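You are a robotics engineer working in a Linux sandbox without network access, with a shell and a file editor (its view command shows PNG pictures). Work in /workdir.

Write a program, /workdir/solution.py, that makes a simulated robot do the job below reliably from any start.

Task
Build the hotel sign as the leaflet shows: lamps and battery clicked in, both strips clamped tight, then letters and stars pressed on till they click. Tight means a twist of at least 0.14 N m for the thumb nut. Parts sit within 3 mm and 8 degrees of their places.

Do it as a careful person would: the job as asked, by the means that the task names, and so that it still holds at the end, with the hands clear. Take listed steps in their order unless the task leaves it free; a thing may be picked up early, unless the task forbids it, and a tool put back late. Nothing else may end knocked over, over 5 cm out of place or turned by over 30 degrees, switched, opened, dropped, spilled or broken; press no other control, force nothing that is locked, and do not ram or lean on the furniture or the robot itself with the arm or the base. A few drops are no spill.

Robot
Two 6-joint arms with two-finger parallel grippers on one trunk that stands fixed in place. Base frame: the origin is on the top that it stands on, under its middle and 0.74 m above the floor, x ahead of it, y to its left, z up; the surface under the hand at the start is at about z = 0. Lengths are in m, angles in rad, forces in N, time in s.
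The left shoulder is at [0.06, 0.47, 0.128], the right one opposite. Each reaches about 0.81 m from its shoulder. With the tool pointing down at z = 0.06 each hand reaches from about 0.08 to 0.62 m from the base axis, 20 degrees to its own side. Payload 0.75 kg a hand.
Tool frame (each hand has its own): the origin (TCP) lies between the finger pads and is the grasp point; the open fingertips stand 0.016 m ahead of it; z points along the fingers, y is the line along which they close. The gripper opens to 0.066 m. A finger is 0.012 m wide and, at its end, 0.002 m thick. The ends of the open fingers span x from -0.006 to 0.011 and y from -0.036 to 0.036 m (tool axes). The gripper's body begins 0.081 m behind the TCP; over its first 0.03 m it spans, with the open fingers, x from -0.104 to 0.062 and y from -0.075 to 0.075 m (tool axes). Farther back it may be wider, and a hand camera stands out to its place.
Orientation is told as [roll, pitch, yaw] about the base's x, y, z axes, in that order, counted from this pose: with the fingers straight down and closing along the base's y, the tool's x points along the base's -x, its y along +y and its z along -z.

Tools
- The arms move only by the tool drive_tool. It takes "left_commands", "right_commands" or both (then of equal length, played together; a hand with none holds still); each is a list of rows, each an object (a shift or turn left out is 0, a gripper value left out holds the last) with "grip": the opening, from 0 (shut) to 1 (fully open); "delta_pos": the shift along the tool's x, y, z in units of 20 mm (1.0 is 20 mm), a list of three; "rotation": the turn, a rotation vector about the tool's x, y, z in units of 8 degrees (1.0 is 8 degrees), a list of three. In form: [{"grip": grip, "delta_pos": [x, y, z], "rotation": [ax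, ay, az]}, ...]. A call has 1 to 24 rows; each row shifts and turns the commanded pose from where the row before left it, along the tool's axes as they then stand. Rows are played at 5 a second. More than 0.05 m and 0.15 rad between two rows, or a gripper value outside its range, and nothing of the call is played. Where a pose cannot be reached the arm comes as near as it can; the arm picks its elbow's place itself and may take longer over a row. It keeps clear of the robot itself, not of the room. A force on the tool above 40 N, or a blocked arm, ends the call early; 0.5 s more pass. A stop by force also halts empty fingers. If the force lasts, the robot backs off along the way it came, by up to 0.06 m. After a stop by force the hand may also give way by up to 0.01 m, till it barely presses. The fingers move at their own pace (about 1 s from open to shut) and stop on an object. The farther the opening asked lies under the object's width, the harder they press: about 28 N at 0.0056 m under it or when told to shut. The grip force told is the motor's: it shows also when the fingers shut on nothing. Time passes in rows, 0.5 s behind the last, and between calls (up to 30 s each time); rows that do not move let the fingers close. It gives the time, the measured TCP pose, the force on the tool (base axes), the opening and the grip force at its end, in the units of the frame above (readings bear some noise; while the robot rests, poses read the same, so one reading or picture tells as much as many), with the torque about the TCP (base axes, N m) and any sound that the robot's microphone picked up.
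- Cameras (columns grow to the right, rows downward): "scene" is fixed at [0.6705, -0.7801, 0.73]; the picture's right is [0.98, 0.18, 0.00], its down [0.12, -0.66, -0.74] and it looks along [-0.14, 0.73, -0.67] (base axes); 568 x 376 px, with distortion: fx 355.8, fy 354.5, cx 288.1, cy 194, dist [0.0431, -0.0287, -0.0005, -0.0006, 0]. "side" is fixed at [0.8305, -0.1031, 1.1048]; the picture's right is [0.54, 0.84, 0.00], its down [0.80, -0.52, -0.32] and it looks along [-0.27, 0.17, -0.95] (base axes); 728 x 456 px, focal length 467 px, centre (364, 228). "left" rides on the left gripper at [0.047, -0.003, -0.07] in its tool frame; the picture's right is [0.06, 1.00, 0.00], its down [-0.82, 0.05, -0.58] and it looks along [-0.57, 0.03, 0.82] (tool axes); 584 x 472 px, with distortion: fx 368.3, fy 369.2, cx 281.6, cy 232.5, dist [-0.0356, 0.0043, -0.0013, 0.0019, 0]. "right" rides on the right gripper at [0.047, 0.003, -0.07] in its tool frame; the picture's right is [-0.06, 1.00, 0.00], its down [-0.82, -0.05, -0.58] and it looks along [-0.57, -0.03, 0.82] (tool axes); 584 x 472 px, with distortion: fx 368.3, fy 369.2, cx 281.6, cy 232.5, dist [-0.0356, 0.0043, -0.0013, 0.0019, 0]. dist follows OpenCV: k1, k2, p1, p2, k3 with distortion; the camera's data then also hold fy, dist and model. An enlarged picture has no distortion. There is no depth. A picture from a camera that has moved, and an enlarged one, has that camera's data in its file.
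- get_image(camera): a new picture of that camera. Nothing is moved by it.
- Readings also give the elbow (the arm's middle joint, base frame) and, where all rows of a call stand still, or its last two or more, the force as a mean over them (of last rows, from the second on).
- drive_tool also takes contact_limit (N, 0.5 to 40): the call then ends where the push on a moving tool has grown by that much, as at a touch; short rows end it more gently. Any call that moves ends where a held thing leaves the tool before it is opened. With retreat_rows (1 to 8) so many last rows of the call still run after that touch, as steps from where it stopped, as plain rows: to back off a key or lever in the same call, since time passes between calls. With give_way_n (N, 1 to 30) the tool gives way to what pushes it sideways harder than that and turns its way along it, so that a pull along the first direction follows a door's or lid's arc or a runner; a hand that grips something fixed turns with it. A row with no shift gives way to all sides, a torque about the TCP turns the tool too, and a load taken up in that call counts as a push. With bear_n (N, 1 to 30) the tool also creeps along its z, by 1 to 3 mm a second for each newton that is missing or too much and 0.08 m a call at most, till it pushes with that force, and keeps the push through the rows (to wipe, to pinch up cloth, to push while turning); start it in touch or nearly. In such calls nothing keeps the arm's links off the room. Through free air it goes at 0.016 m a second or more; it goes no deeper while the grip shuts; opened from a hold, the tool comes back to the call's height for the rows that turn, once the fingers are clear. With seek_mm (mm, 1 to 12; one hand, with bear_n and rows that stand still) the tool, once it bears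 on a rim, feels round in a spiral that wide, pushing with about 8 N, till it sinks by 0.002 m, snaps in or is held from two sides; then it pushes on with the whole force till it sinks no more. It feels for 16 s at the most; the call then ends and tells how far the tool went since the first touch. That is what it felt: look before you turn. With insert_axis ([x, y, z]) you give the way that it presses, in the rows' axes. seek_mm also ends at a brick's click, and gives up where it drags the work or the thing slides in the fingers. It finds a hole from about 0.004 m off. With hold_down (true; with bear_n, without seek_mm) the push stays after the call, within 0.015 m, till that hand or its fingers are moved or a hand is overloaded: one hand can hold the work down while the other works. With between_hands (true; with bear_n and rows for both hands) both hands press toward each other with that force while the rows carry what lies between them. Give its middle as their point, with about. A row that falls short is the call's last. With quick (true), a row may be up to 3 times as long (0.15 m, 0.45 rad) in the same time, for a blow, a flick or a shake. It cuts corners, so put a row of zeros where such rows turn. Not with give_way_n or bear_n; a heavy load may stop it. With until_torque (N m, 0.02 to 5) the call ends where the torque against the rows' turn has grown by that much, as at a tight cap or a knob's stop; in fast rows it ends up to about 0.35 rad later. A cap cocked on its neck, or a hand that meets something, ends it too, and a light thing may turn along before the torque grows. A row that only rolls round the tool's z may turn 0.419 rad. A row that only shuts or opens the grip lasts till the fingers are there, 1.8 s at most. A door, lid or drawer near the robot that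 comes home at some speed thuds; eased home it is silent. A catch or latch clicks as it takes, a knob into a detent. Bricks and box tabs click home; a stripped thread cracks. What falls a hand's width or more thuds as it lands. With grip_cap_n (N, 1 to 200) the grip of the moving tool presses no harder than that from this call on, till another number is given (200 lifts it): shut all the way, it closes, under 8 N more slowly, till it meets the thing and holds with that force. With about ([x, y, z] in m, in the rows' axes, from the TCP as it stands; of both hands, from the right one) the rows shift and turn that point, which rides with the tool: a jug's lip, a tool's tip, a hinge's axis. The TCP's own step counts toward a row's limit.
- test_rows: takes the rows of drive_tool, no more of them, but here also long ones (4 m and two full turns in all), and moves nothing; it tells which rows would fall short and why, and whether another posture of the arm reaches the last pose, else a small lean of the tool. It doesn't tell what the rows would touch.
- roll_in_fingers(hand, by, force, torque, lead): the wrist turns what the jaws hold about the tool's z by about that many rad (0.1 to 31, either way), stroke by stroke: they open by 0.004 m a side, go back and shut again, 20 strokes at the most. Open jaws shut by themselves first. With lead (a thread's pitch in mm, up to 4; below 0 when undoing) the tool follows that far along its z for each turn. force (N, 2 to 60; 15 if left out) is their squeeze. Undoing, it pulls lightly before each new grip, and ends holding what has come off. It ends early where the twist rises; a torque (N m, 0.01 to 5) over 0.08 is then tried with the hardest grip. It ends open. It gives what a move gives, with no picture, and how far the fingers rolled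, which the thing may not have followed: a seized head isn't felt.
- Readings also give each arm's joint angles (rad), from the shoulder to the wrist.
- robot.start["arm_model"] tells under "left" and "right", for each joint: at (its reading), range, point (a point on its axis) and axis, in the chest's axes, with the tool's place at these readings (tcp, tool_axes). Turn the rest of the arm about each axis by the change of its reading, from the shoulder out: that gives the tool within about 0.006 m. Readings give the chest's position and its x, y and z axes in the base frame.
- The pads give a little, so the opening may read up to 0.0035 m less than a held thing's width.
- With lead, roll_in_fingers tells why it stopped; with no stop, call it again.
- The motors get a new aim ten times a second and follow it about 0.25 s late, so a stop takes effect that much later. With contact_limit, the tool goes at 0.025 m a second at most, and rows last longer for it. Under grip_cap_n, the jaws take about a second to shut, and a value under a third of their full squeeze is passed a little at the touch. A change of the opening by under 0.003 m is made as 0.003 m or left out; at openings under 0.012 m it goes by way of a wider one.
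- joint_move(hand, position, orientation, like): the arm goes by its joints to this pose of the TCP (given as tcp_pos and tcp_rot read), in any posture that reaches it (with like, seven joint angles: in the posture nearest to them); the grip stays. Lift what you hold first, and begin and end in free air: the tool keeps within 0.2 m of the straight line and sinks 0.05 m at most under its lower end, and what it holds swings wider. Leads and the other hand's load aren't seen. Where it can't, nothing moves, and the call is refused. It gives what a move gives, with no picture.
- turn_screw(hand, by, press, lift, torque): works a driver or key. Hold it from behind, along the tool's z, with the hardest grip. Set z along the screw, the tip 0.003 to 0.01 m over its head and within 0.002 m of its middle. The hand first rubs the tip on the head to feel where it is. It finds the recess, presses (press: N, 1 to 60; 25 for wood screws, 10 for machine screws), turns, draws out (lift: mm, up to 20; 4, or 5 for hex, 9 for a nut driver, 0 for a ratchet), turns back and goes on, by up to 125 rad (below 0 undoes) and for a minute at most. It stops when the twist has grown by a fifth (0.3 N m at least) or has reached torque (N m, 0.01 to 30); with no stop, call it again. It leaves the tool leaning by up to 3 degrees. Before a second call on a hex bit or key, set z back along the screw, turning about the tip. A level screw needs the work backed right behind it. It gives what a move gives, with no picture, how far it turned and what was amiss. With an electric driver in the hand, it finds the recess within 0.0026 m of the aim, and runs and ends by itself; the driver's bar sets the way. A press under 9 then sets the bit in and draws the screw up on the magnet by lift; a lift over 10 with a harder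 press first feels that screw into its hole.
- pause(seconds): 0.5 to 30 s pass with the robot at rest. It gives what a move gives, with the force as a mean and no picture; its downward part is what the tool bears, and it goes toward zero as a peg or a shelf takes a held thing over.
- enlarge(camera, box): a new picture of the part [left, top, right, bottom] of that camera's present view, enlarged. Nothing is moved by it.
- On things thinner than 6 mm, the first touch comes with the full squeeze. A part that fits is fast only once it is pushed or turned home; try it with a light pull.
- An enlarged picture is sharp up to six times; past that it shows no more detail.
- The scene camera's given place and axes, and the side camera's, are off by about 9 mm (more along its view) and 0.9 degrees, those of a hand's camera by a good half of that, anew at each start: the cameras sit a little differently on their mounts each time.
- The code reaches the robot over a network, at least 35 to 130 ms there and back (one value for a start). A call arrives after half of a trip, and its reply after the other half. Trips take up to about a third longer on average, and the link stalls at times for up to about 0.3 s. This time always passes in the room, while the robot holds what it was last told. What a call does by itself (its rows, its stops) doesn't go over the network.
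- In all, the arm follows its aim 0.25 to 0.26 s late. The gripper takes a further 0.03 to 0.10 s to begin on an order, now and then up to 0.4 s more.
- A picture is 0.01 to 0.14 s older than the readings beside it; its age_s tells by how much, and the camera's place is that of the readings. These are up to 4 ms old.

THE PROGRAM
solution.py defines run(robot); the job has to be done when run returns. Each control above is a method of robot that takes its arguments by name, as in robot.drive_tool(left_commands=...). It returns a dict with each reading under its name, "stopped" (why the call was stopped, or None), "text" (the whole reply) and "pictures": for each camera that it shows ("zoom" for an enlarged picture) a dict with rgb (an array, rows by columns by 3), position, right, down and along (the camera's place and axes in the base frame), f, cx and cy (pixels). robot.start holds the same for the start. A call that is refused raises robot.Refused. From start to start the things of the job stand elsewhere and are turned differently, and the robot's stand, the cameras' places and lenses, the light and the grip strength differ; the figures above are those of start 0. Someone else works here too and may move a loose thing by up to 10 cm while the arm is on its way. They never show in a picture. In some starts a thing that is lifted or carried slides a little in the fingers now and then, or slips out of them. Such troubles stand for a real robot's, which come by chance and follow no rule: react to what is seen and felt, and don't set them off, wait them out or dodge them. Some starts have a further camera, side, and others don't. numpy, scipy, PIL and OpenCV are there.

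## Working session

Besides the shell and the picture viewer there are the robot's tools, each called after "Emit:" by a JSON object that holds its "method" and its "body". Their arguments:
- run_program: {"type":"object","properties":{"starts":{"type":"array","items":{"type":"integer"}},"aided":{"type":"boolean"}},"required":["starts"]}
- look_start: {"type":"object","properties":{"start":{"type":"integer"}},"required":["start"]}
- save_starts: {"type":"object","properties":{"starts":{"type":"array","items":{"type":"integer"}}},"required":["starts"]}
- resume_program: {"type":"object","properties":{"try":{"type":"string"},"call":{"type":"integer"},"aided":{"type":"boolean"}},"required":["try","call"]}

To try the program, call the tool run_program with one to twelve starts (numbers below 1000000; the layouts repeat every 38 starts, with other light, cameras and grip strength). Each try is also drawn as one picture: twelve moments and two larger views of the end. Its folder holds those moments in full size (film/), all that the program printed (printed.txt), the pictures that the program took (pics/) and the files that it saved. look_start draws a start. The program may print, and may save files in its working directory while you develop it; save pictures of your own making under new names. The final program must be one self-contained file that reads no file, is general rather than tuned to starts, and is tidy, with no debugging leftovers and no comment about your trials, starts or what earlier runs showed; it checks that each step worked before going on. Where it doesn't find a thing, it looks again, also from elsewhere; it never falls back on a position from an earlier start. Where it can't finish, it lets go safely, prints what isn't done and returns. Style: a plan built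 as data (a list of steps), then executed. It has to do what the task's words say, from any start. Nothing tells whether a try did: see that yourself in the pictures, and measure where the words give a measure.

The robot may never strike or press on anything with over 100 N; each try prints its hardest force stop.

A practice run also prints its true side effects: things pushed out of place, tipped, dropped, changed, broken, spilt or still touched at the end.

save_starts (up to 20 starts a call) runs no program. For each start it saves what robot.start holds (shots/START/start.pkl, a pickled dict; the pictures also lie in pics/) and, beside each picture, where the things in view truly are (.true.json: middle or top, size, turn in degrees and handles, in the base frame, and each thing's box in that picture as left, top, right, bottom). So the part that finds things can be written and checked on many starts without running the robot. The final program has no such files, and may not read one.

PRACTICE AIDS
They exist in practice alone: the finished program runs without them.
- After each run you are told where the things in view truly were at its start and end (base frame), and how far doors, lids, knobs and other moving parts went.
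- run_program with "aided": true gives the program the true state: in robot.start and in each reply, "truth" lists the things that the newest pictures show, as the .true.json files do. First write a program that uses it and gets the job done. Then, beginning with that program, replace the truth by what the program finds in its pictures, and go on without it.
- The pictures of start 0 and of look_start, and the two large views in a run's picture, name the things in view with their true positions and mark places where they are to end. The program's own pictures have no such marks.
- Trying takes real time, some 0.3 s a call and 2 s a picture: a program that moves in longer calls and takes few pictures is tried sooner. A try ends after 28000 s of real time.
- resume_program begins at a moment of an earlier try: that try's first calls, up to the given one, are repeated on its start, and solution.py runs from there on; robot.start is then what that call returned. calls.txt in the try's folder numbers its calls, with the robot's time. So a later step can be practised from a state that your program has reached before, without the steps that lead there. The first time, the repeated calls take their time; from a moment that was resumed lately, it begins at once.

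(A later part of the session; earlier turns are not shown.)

View /workdir/tmp/o.png

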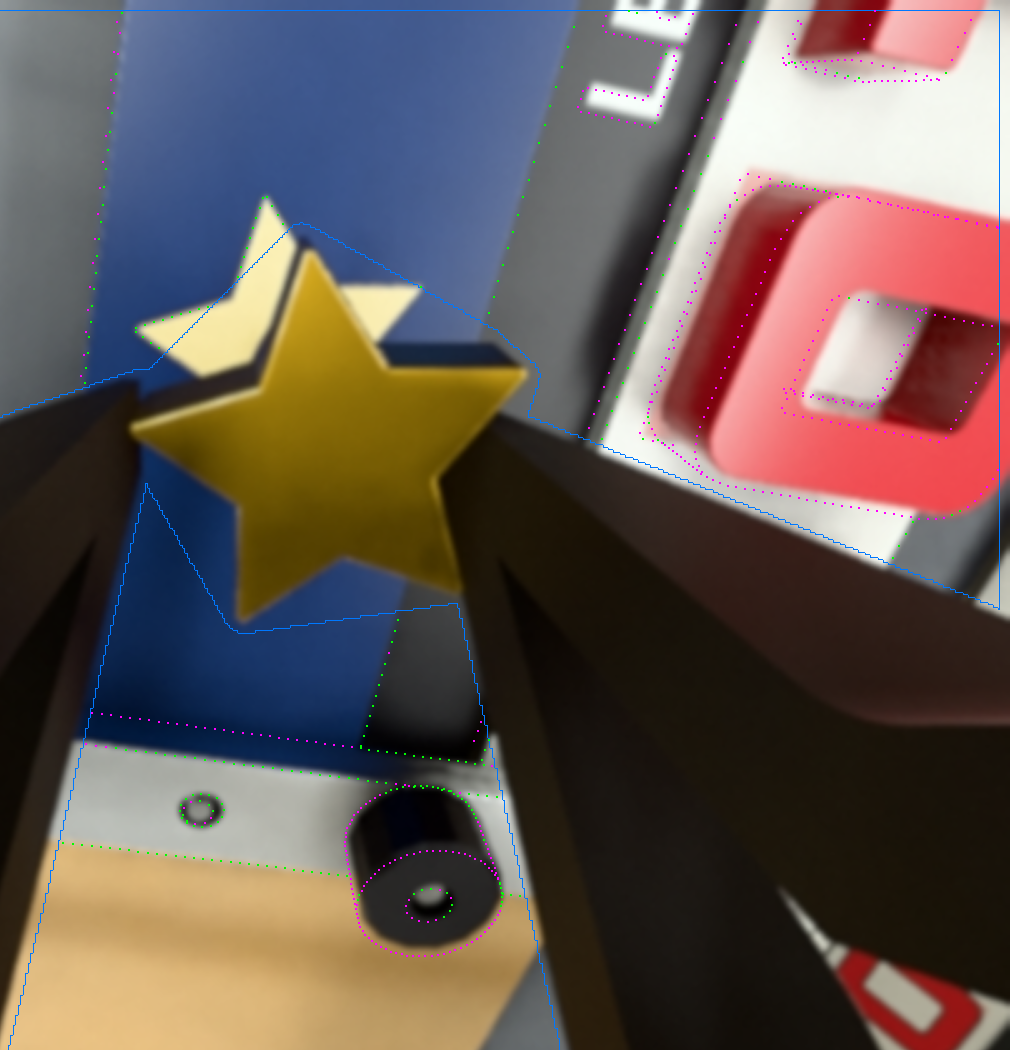

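```bash
cd /workdir; wc -l src/*.py; cat src/a_math.py src/b_shape.py src/c_view.py
```

```text
   117 src/a_math.py
   125 src/b_shape.py
   230 src/c_view.py
   151 src/d_models.py
   293 src/e_hand.py
   231 src/f_world.py
   183 src/g_scout.py
   342 src/h_plan.py
   446 src/i_build.py
    59 src/j_run.py
  2177 total
import math
from collections import namedtuple
from functools import partial

import numpy as np
import cv2
from scipy import ndimage
from scipy.spatial.transform import Rotation

cv2.setNumThreads(1)

MM = 0.001
DEG = math.pi / 180
TURN = 2 * math.pi
UP = np.array([0.0, 0.0, 1.0])
DOWN = np.diag([-1.0, 1.0, -1.0])


# ---------------------------------------------------------------- frames

def about(axis, angle):
    R, i, j = np.zeros(np.shape(angle) + (3, 3)), (axis + 1) % 3, (axis + 2) % 3
    c, s = np.cos(angle), np.sin(angle)
    R[..., axis, axis], R[..., i, i], R[..., j, j], R[..., j, i], R[..., i, j] = 1, c, c, s, -s
    return R


rx, ry, rz = (partial(about, axis) for axis in range(3))


def rexp(v):
    return cv2.Rodrigues(np.array(v, float))[0]


def rlog(R):
    return Rotation.from_matrix(R).as_rotvec()


def stack(*parts):
    return np.stack(np.broadcast_arrays(*parts), -1)


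def every(*values):
    """All combinations of these values, as one flat array for each."""
    return [a.ravel() for a in np.meshgrid(*values, indexing="ij")]


def frame(R=np.eye(3), p=(0, 0, 0)):
    T = np.zeros(np.broadcast_shapes(R.shape[:-2], np.shape(p)[:-1]) + (4, 4))
    T[..., :3, :3], T[..., :3, 3], T[..., 3, 3] = R, p, 1
    return T


def flat(x, y, z=0.0, yaw=0.0):
    return frame(rz(yaw), stack(x, y, z))


def inv(T):
    R = np.swapaxes(T[..., :3, :3], -1, -2)
    return frame(R, -(R @ T[..., :3, 3:])[..., 0])


def apply(T, P):
    if T.ndim == 2:
        return np.asarray(P, float) @ T[:3, :3].T + T[:3, 3]
    return np.asarray(P, float) @ np.swapaxes(T[..., :3, :3], -1, -2) + T[..., None, :3, 3]


def shifted(T, d):
    return frame(T[..., :3, :3], T[..., :3, 3] + d)


def nudge(d):
    return frame(rexp(d[3:]), d[:3])


def offset(A, B):
    """Shift and turn that lead from frame A to frame B, in A's axes."""
    D = inv(A) @ B
    return np.r_[D[:3, 3], rlog(D[:3, :3])]


def norm(v):
    return float(np.linalg.norm(v))


def unit(v):
    return v / np.maximum(np.linalg.norm(v, axis=-1, keepdims=True), 1e-12)


def wrap(a, period=TURN):
    return (a + period / 2) % period - period / 2


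def yaw_of(T):
    return math.atan2(T[1, 0] - T[0, 1], T[0, 0] + T[1, 1])


def tilt_of(T):
    return math.acos(np.clip(T[2, 2], -1, 1))


def spread(shift, turn):
    """Covariance of a pose from its shifts in mm and its turns in degrees."""
    return np.diag(np.r_[np.ones(3) * shift * MM, np.ones(3) * turn * DEG] ** 2)


def skew(v):
    return np.array([[0, -v[2], v[1]], [v[2], 0, -v[0]], [-v[1], v[0], 0]])


def carry(cov, T):
    """Covariance of a frame that is fixed at T in the frame whose covariance is cov."""
    Rt = T[:3, :3].T
    J = np.block([[Rt, -Rt @ skew(T[:3, 3])], [np.zeros((3, 3)), Rt]])
    return J @ cov @ J.T


# ---------------------------------------------------------------- shapes

# How the colour changes from outside an edge to inside it; ANY takes every change.
ANY = (0, 0, 0)
DARK = (-0.45, -0.45, -0.45)
LIGHT = (0.45, 0.45, 0.45)
RED = (0.8, -0.9, 0)
PINK = (0.6, -1.2, -0.6)
WHITE = (-0.15, 0.2, 0.9)
YELLOW = (0.5, 0.4, -1.1)
ORANGE = (0.4, -0.3, -0.8)
BLUE = (-0.8, -0.2, 0.8)


def box(x0, x1, y0, y1, radius=0.0):
    corners = np.array([(x1, y0), (x1, y1), (x0, y1), (x0, y0)], float)
    if not radius:
        return corners
    inward = np.array([(-1, 1), (-1, -1), (1, -1), (1, 1)]) * radius
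    angles = [np.linspace(k - 1, k, 4) * math.pi / 2 for k in range(4)]
    return np.vstack([c + i + radius * np.c_[np.cos(a), np.sin(a)]
                      for c, i, a in zip(corners, inward, angles)])


def ring(x, y, radius, n=12, inner=None, phase=math.pi / 2):
    a = phase + np.arange(n) * 2 * math.pi / n
    r = np.where(np.arange(n) % 2, inner or radius, radius)
    return np.c_[x + r * np.cos(a), y + r * np.sin(a)]


def disc(radius):
    return cv2.getStructuringElement(cv2.MORPH_ELLIPSE, (2 * radius + 1,) * 2)


class Shape:
    """The edges of a thing made of upright prisms and flat prints. It is drawn in mm,
    with outlines running counter-clockwise and holes clockwise."""

    CELL = 0.5 * MM

    def __init__(self, step=1.5):
        self.step, self.rows, self.solids = step, [], []

    def edge(self, a, b, face, other, colour, crease=0.0, printed=False, weight=1.0, step=None):
        a, b = np.array(a, float), np.array(b, float)
        length = norm(b - a)
        n = max(1, round(length / (step or self.step)))
        for t in (np.arange(n) + 0.5) / n:
            self.rows.append(np.r_[(a + t * (b - a)) * MM, (b - a) / length, face, other, colour,
                                   crease, printed, weight])

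    @staticmethod
    def sides(outline):
        for a, b in zip(outline, np.roll(outline, -1, 0)):
            yield a, b, unit(np.array([b[1] - a[1], a[0] - b[0], 0.0]))

    def mark(self, outline, z, colour, weight=1.0, step=None):
        for a, b, out in self.sides(np.array(outline, float)):
            self.edge((*a, z), (*b, z), UP, out, colour, printed=True, weight=weight, step=step)
        return self

    def prism(self, outline, z0, z1, colour, crease=0.5, foot=1.0, weight=1.0, step=None):
        outline = np.array(outline, float)
        sides = list(self.sides(outline))
        for (a, b, out), (_, c, nxt) in zip(sides, sides[1:] + sides[:1]):
            self.edge((*a, z1), (*b, z1), UP, out, colour, crease, weight=weight, step=step)
            if foot:
                self.edge((*a, z0), (*b, z0), -UP, out, colour, weight=weight * foot, step=step)
            if np.cross(out, nxt)[2] > 0:
                sharp = 0.6 * crease * (out @ nxt < 0.5)
                self.edge((*b, z0), (*b, z1), out, nxt, colour, sharp, weight=weight, step=step)
        return self.solid(outline, z0 if self.is_hole(outline) else z1)

    @staticmethod
    def is_hole(outline):
        return cv2.contourArea(outline.astype(np.float32), oriented=True) < 0

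    def solid(self, outline, z):
        self.solids.append((np.array(outline, float) * MM, z * MM))
        return self

    def add(self, other, T):
        R = T[:3, :3]
        for r in other.rows:
            self.rows.append(np.r_[apply(T, r[:3]), (r[3:12].reshape(3, 3) @ R.T).ravel(), r[12:17], r[17] / 2])
        self.solids += [(o @ R[:2, :2].T + T[:2, 3], z + T[2, 3]) for o, z in other.solids]
        return self

    def done(self):
        r = np.array(self.rows)
        self.point, self.along, self.face, self.other, self.colour = np.split(r[:, :15], 5, 1)
        self.crease, self.printed, self.weight = r[:, 15], r[:, 16] > 0, r[:, 17]
        corners = np.vstack([o for o, _ in self.solids])
        self.low, self.high = corners.min(0), corners.max(0)
        self.top = max(z for _, z in self.solids)
        self.corner = self.low - 2 * self.CELL
        size = np.ceil((self.high - self.corner) / self.CELL).astype(int) + 3
        self.height = np.full(size[::-1], -1.0, np.float32)
        for outline, z in self.solids:
            cells = np.round((outline - self.corner) / self.CELL * 16).astype(np.int32)
            filled = cv2.fillPoly(self.height.copy(), [cells], float(z), shift=4)
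            self.height = filled if self.is_hole(outline) else np.maximum(self.height, filled)
        self.height = cv2.erode(self.height, np.ones((3, 3)))
        return self

    def height_at(self, P):
        ij = np.round((P[..., :2] - self.corner) / self.CELL).astype(int)
        ij = np.clip(ij, 0, np.array(self.height.shape[::-1]) - 1)
        return self.height[ij[..., 1], ij[..., 0]]

    def seen_from(self, eye):
        """Indices, expected colour changes and weights of the edge points that an eye sees."""
        ray = unit(eye - self.point)
        a, b = (ray * self.face).sum(1), (ray * self.other).sum(1)
        outline = ((a > 0) != (b > 0)) | self.printed
        weight = self.weight * np.where(outline, 1.0, self.crease * (a > 0.03) * (b > 0.03))
        weight[self.printed & (a < 0.1)] = 0
        index = np.flatnonzero(weight > 0)
        ray, start = ray[index], self.point[index] + 0.2 * MM * (self.face + self.other)[index]
        length = np.clip((self.top - start[:, 2]) / np.maximum(ray[:, 2], 0.2), 0, None)
        path = start[:, None] + ray[:, None] * (length[:, None] * np.linspace(0.03, 1, 24) ** 1.3)[..., None]
        index = index[(self.height_at(path) < path[..., 2] + 0.3 * MM).all(1) | (ray[:, 2] < 0)]
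        return index, self.colour[index] * outline[index, None], weight[index]


# ---------------------------------------------------------------- pictures

class Fit:
    """A pose found in a picture, its covariance, the share of the thing's edges that were in
    view, and the share of these that were found (support). Evidence also grows with their number."""

    def __init__(self, pose, cov, support=0.0, share=0.0, edges=0.0):
        self.pose, self.cov, self.support, self.share, self.edges = pose, cov, support, share, edges
        self.evidence = edges * (support - 0.35)


class View:
    """A picture without distortion, its camera's frame, and a mask of what may be used."""

    def __init__(self, picture, camera=None):
        rgb = np.ascontiguousarray(picture["rgb"])
        self.f = np.array([picture["f"], picture.get("fy", picture["f"])])
        self.c = np.array([picture["cx"], picture["cy"]])
        self.size = np.array(rgb.shape[1::-1])
        self.free = np.ones(rgb.shape[:2], np.uint8)
        if np.any(picture.get("dist", 0)):
            K = np.array([[self.f[0], 0, self.c[0]], [0, self.f[1], self.c[1]], [0, 0, 1]])
            maps = cv2.initUndistortRectifyMap(K, np.array(picture["dist"], float), None, K,
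                                               tuple(self.size), cv2.CV_32FC1)
            rgb = cv2.remap(rgb, *maps, cv2.INTER_CUBIC, borderMode=cv2.BORDER_REPLICATE)
            self.free = cv2.remap(self.free, *maps, cv2.INTER_NEAREST)
        self.free = cv2.erode(self.free, np.ones((5, 5)), borderValue=0)
        self.rgb = cv2.GaussianBlur(rgb.astype(np.float32), (0, 0), 0.7)
        self.camera, self.plans = self.told(picture) if camera is None else camera, {}

    @staticmethod
    def told(picture):
        u, _, v = np.linalg.svd(np.c_[picture["right"], picture["down"], picture["along"]])
        return frame(u @ v, picture["position"])

    def pixels(self, P, T=np.eye(4)):
        C = apply(inv(self.camera) @ T, P)
        return C[..., :2] / np.maximum(C[..., 2:], 0.004) * self.f + self.c

    def on_plane(self, uv, z):
        uv = np.asarray(uv, float)
        ray = np.concatenate([(uv - self.c) / self.f, np.ones(uv.shape[:-1] + (1,))], -1) @ self.camera[:3, :3].T
        return self.camera[:3, 3] + ray * ((z - self.camera[2, 3]) / np.minimum(ray[..., 2:], -0.02))

    def sample(self, uv, image=None):
        image = self.rgb if image is None else image
        uv = np.asarray(uv, np.float32)
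        out = cv2.remap(image, uv.reshape(len(uv), -1, 2), None, cv2.INTER_LINEAR, borderMode=cv2.BORDER_REPLICATE)
        return out.reshape(uv.shape[:-1] + image.shape[2:])

    def hide(self, hull):
        cv2.fillConvexPoly(self.free, np.round(hull).astype(np.int32), 0)
        cv2.polylines(self.free, [np.round(hull).astype(np.int32)], True, 0, 7)

    def usable(self, uv):
        ij = np.clip(np.round(uv).astype(int), 0, self.size - 1)
        return self.free[ij[..., 1], ij[..., 0]] > 0

    def edges(self, shape, T):
        """The edge points of a shape at pose T that show: place, pixel, inward normal,
        expected colour change, weight, and how a change of pose moves each along its normal."""
        M = inv(self.camera) @ T
        index, colour, weight = shape.seen_from(inv(M)[:3, 3])
        C = apply(M, shape.point[index])
        uv = self.pixels(shape.point[index], T)
        keep = (C[:, 2] > 0.02) & self.usable(uv)
        index, colour, weight, C, uv = index[keep], colour[keep], weight[keep], C[keep], uv[keep]
        P = shape.point[index]
        plane = unit(np.cross(C, shape.along[index] @ M[:3, :3].T))
        outward = np.where(shape.printed[index, None], 0, shape.face[index]) + shape.other[index]
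        plane *= -np.sign((plane * (outward @ M[:3, :3].T)).sum(1, keepdims=True) + 1e-12)
        normal = unit(plane[:, :2] / self.f)
        slope = normal * self.f
        pull = np.c_[slope, -(slope * C[:, :2]).sum(1) / C[:, 2]] / C[:, 2:] @ M[:3, :3]
        return P, uv, normal, colour, weight, np.c_[pull, np.cross(P, pull)]

    def response(self, uv, normal, colour, reach):
        """Strength of the expected edge at whole pixels up to reach along each normal."""
        steps = np.arange(-reach - 1, reach + 2)[None, :, None] * normal[:, None] + uv[:, None]
        aside = normal[:, None, ::-1] * [1, -1]
        profile = sum(self.sample(steps + k * aside) for k in (-1.2, 0, 1.2)) / 3
        change = (profile[:, 2:] - profile[:, :-2]) / 2
        signed = (change * colour[:, None]).sum(2)
        strength = np.where(colour.any(1)[:, None], signed, 0.75 * np.linalg.norm(change, axis=2))
        return np.maximum(strength, 0) * self.usable(steps[:, 1:-1])

    def match(self, uv, normal, colour, reach):
        """Distance along each normal to the likeliest edge, and how clear that edge is (0 to 1)."""
        r = self.response(uv, normal, colour, math.ceil(reach) + 1)
        left, mid, right = r[:, :-2], r[:, 1:-1], r[:, 2:]
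        where = np.arange(mid.shape[1]) - mid.shape[1] // 2
        where = where + np.clip(0.5 * (right - left) / np.maximum(2 * mid - left - right, 1e-6), -0.5, 0.5)
        merit = (mid >= left) * (mid >= right) * np.sqrt(mid) * np.exp(-0.9 * (where / reach) ** 2)
        best = (np.arange(len(r)), merit.argmax(1))
        return where[best], np.clip((mid[best] - 1.5) / 6, 0, 1) * (merit[best] > 0)

    def fit(self, shape, T, cov, reaches=(6, 4, 3, 2, 2), mean=None):
        """Refine the pose T of a shape by its edges; mean and cov tell what is known beforehand."""
        mean = T if mean is None else mean
        prior = np.linalg.inv(cov)
        for reach in reaches:
            _, uv, normal, colour, weight, J = self.edges(shape, T)
            if len(uv) < 12:
                return Fit(T, cov)
            gap, clear = self.match(uv, normal, colour, reach)
            away, d = offset(mean, T), np.zeros(6)
            for width in np.geomspace(reach, max(0.3 * reach, 0.6), 4):
                w = weight * clear / (1 + ((gap - J @ d) / width) ** 2) ** 2
                info = J.T @ (J * w[:, None]) + prior
                d = np.linalg.solve(info, J.T @ (w * gap) - prior @ away)
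            T = T @ nudge(d)
            found = clear * np.exp(-0.5 * ((gap - J @ d) / 1.0) ** 2)
        whole = shape.seen_from(apply(inv(T), self.camera[:3, 3]))[2].sum()
        edges = weight.sum()
        return Fit(T, np.linalg.inv(info), weight @ found / edges, edges / max(whole, 1), edges)

    def slide(self, shape, T, cov, tries=3000, keep=1):
        """The poses among many drawn from cov whose edges agree best with the picture."""
        _, uv, normal, colour, weight, J = self.edges(shape, T)
        if len(uv) < 12:
            return [T]
        pick = np.linspace(0, len(uv) - 1, min(len(uv), 400)).astype(int)
        uv, normal, colour, weight, J = uv[pick], normal[pick], colour[pick], weight[pick], J[pick]
        root = np.linalg.cholesky(cov)
        moves = (J @ root).astype(np.float32)
        scale = float(np.median(np.linalg.norm(moves, axis=1)))
        reach = int(np.clip(3.5 * scale, 6, 70))
        table = np.minimum(self.response(uv, normal, colour, reach), 14) * weight[:, None]
        table = np.pad(table, ((0, 0), (1, 1))).astype(np.float32)
        rows, chance = np.arange(len(uv)) * table.shape[1], np.random.default_rng(1)
        pool, size = np.zeros((1, 6), np.float32), 1.2
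        while True:
            blur = max(0.8, 0.22 * size * scale)
            soft = cv2.GaussianBlur(table, (2 * int(3 * blur) + 1, 1), blur) * math.sqrt(blur)
            drawn = pool[chance.integers(len(pool), size=tries)] + size * chance.standard_normal((tries, 6), np.float32)
            drawn = np.vstack([pool, drawn])
            cells = np.clip(np.rint(drawn @ moves.T).astype(np.int32) + reach + 1, 0, 2 * reach + 2)
            score = soft.ravel()[cells + rows].mean(1) - 0.01 * (drawn ** 2).sum(1)
            order, chosen = np.argsort(-score)[:300], []
            for k in order:
                if all(np.abs(moves @ (drawn[k] - c)).max() > 2 * blur + 1 for c in chosen):
                    chosen.append(drawn[k])
                    if len(chosen) == 8:
                        break
            pool, size, tries = np.array(chosen), size * 0.4, 1500
            if blur <= 0.8:
                return [T @ nudge(root @ c) for c in pool[:keep]]

    def track(self, shape, T, cov, keep=3):
        """The best fit of a shape that is known to lie within cov of the pose T."""
        fits = [self.fit(shape, start, cov, (4, 3, 2, 2), T) for start in self.slide(shape, T, cov, keep=keep)]
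        fits.append(self.fit(shape, T, cov))
        prior, most = np.linalg.inv(cov), max(1, *(fit.edges for fit in fits))

        def merit(fit):
            away = offset(T, fit.pose)
            return fit.evidence / most - 0.003 * away @ prior @ away

        if shape.high[0] > 0.1:
            best = max(fits, key=merit).pose
            fits += [self.fit(shape, best @ flat(x * MM, 0), cov, (3, 2, 2), T) for x in (-3, 3)]
        return max(fits, key=merit)


class Plan:
    """A picture as seen square onto a plane, for finding outlines that lie in or near that plane."""

    LEVELS, PAD = 5, 60

    def __init__(self, view, plane, area, cell):
        coarse = stack(*every(np.arange(area[0], area[1], 0.01), np.arange(area[2], area[3], 0.01)), 0.0)
        seen = coarse[view.usable(view.pixels(coarse, plane))]
        self.plane, self.cell, self.maps, self.empty = plane, cell, {}, len(seen) < 20
        if not self.empty:
            self.corner = seen.min(0) - (0.01, 0.01, 0)
            xs, ys = (np.arange(self.corner[k], seen[:, k].max() + 0.01, cell) for k in (0, 1))
            uv = view.pixels(stack(xs[None], ys[:, None], 0.0), plane)
            seen = view.usable(uv)
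            size = np.median(np.linalg.norm(np.diff(uv, axis=0), axis=2)[seen[1:]])
            image = view.sample(uv, cv2.GaussianBlur(view.rgb, (0, 0), 0.35 * size))
            inner = cv2.erode(seen.astype(np.float32), np.ones((3, 3)))[..., None]
            self.slopes = [cv2.Sobel(image, cv2.CV_32F, 1 - k, k, scale=0.125) * inner for k in (0, 1)]

    def strengths(self, colour):
        """How clear an edge is near each cell, for 24 directions of its inward normal."""
        if colour not in self.maps:
            self.maps[colour] = []
            if any(colour):
                gx, gy = (cv2.transform(g, np.float32([colour])) for g in self.slopes)
            else:
                xx, xy, yy = (0.56 * (self.slopes[i] * self.slopes[j]).sum(2) for i, j in ((0, 0), (0, 1), (1, 1)))
            for angle in np.arange(24) * TURN / 24:
                c, s = math.cos(angle), math.sin(angle)
                if any(colour):
                    across, along = c * gx + s * gy, np.abs(c * gy - s * gx)
                else:
                    square = c * c * xx + 2 * c * s * xy + s * s * yy
                    across, along = np.sqrt(np.abs(square)), np.sqrt(np.abs(xx + yy - square))
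                clear = np.sqrt(np.clip((across - 1.2 * along - 2) / 20, 0, 1))
                clear = cv2.convertScaleAbs(clear + cv2.dilate(clear, np.ones((3, 3))), alpha=self.LEVELS / 2)
                self.maps[colour].append(np.pad(clear, self.PAD))
        return self.maps[colour]

    def search(self, shape, height, yaws, count, points):
        """Scores and poses of the best places for a shape whose level at this height is the plane."""
        if self.empty:
            return []
        index = np.flatnonzero(shape.face[:, 2] > 0.9)
        total = np.cumsum(shape.weight[index])
        index = index[np.searchsorted(total, (np.arange(points) + 0.5) / points * total[-1])]
        size, whole = self.slopes[0].shape[:2], points * self.LEVELS
        self.maps = {colour: self.strengths(colour) for colour in set(map(tuple, shape.colour[index]))}
        maps = [self.maps[tuple(colour)] for colour in shape.colour[index]]
        middle = np.r_[(shape.point.min(0) + shape.point.max(0))[:2] / 2, 0]
        best, turned = np.zeros(size, np.min_scalar_type(whole)), np.zeros(size, np.float32)
        for yaw in yaws:
            cells = np.rint((shape.point[index] - middle) @ rz(yaw).T / self.cell).astype(int)
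            inward = -shape.other[index] @ rz(yaw).T
            sectors = np.rint(np.arctan2(inward[:, 1], inward[:, 0]) / TURN * 24).astype(int) % 24
            score = np.zeros_like(best)
            for (j, i, _), sector, strength in zip(cells.clip(-self.PAD, self.PAD) + self.PAD, sectors, maps):
                score += strength[sector][i:i + size[0], j:j + size[1]]
            turned[score > best] = yaw
            best = np.maximum(best, score)
        best = cv2.GaussianBlur(best.astype(np.float32), (3, 3), 0.4) / whole
        peaks = np.argwhere(best >= np.maximum(cv2.dilate(best, np.ones((9, 9))), 0.1))
        peaks = sorted(map(tuple, peaks), key=lambda k: -best[k])[:count]
        return [(best[i, j], self.plane @ flat(*(self.corner[:2] + np.array([j, i]) * self.cell), -height,
                                               float(turned[i, j])) @ frame(p=-middle)) for i, j in peaks]
```

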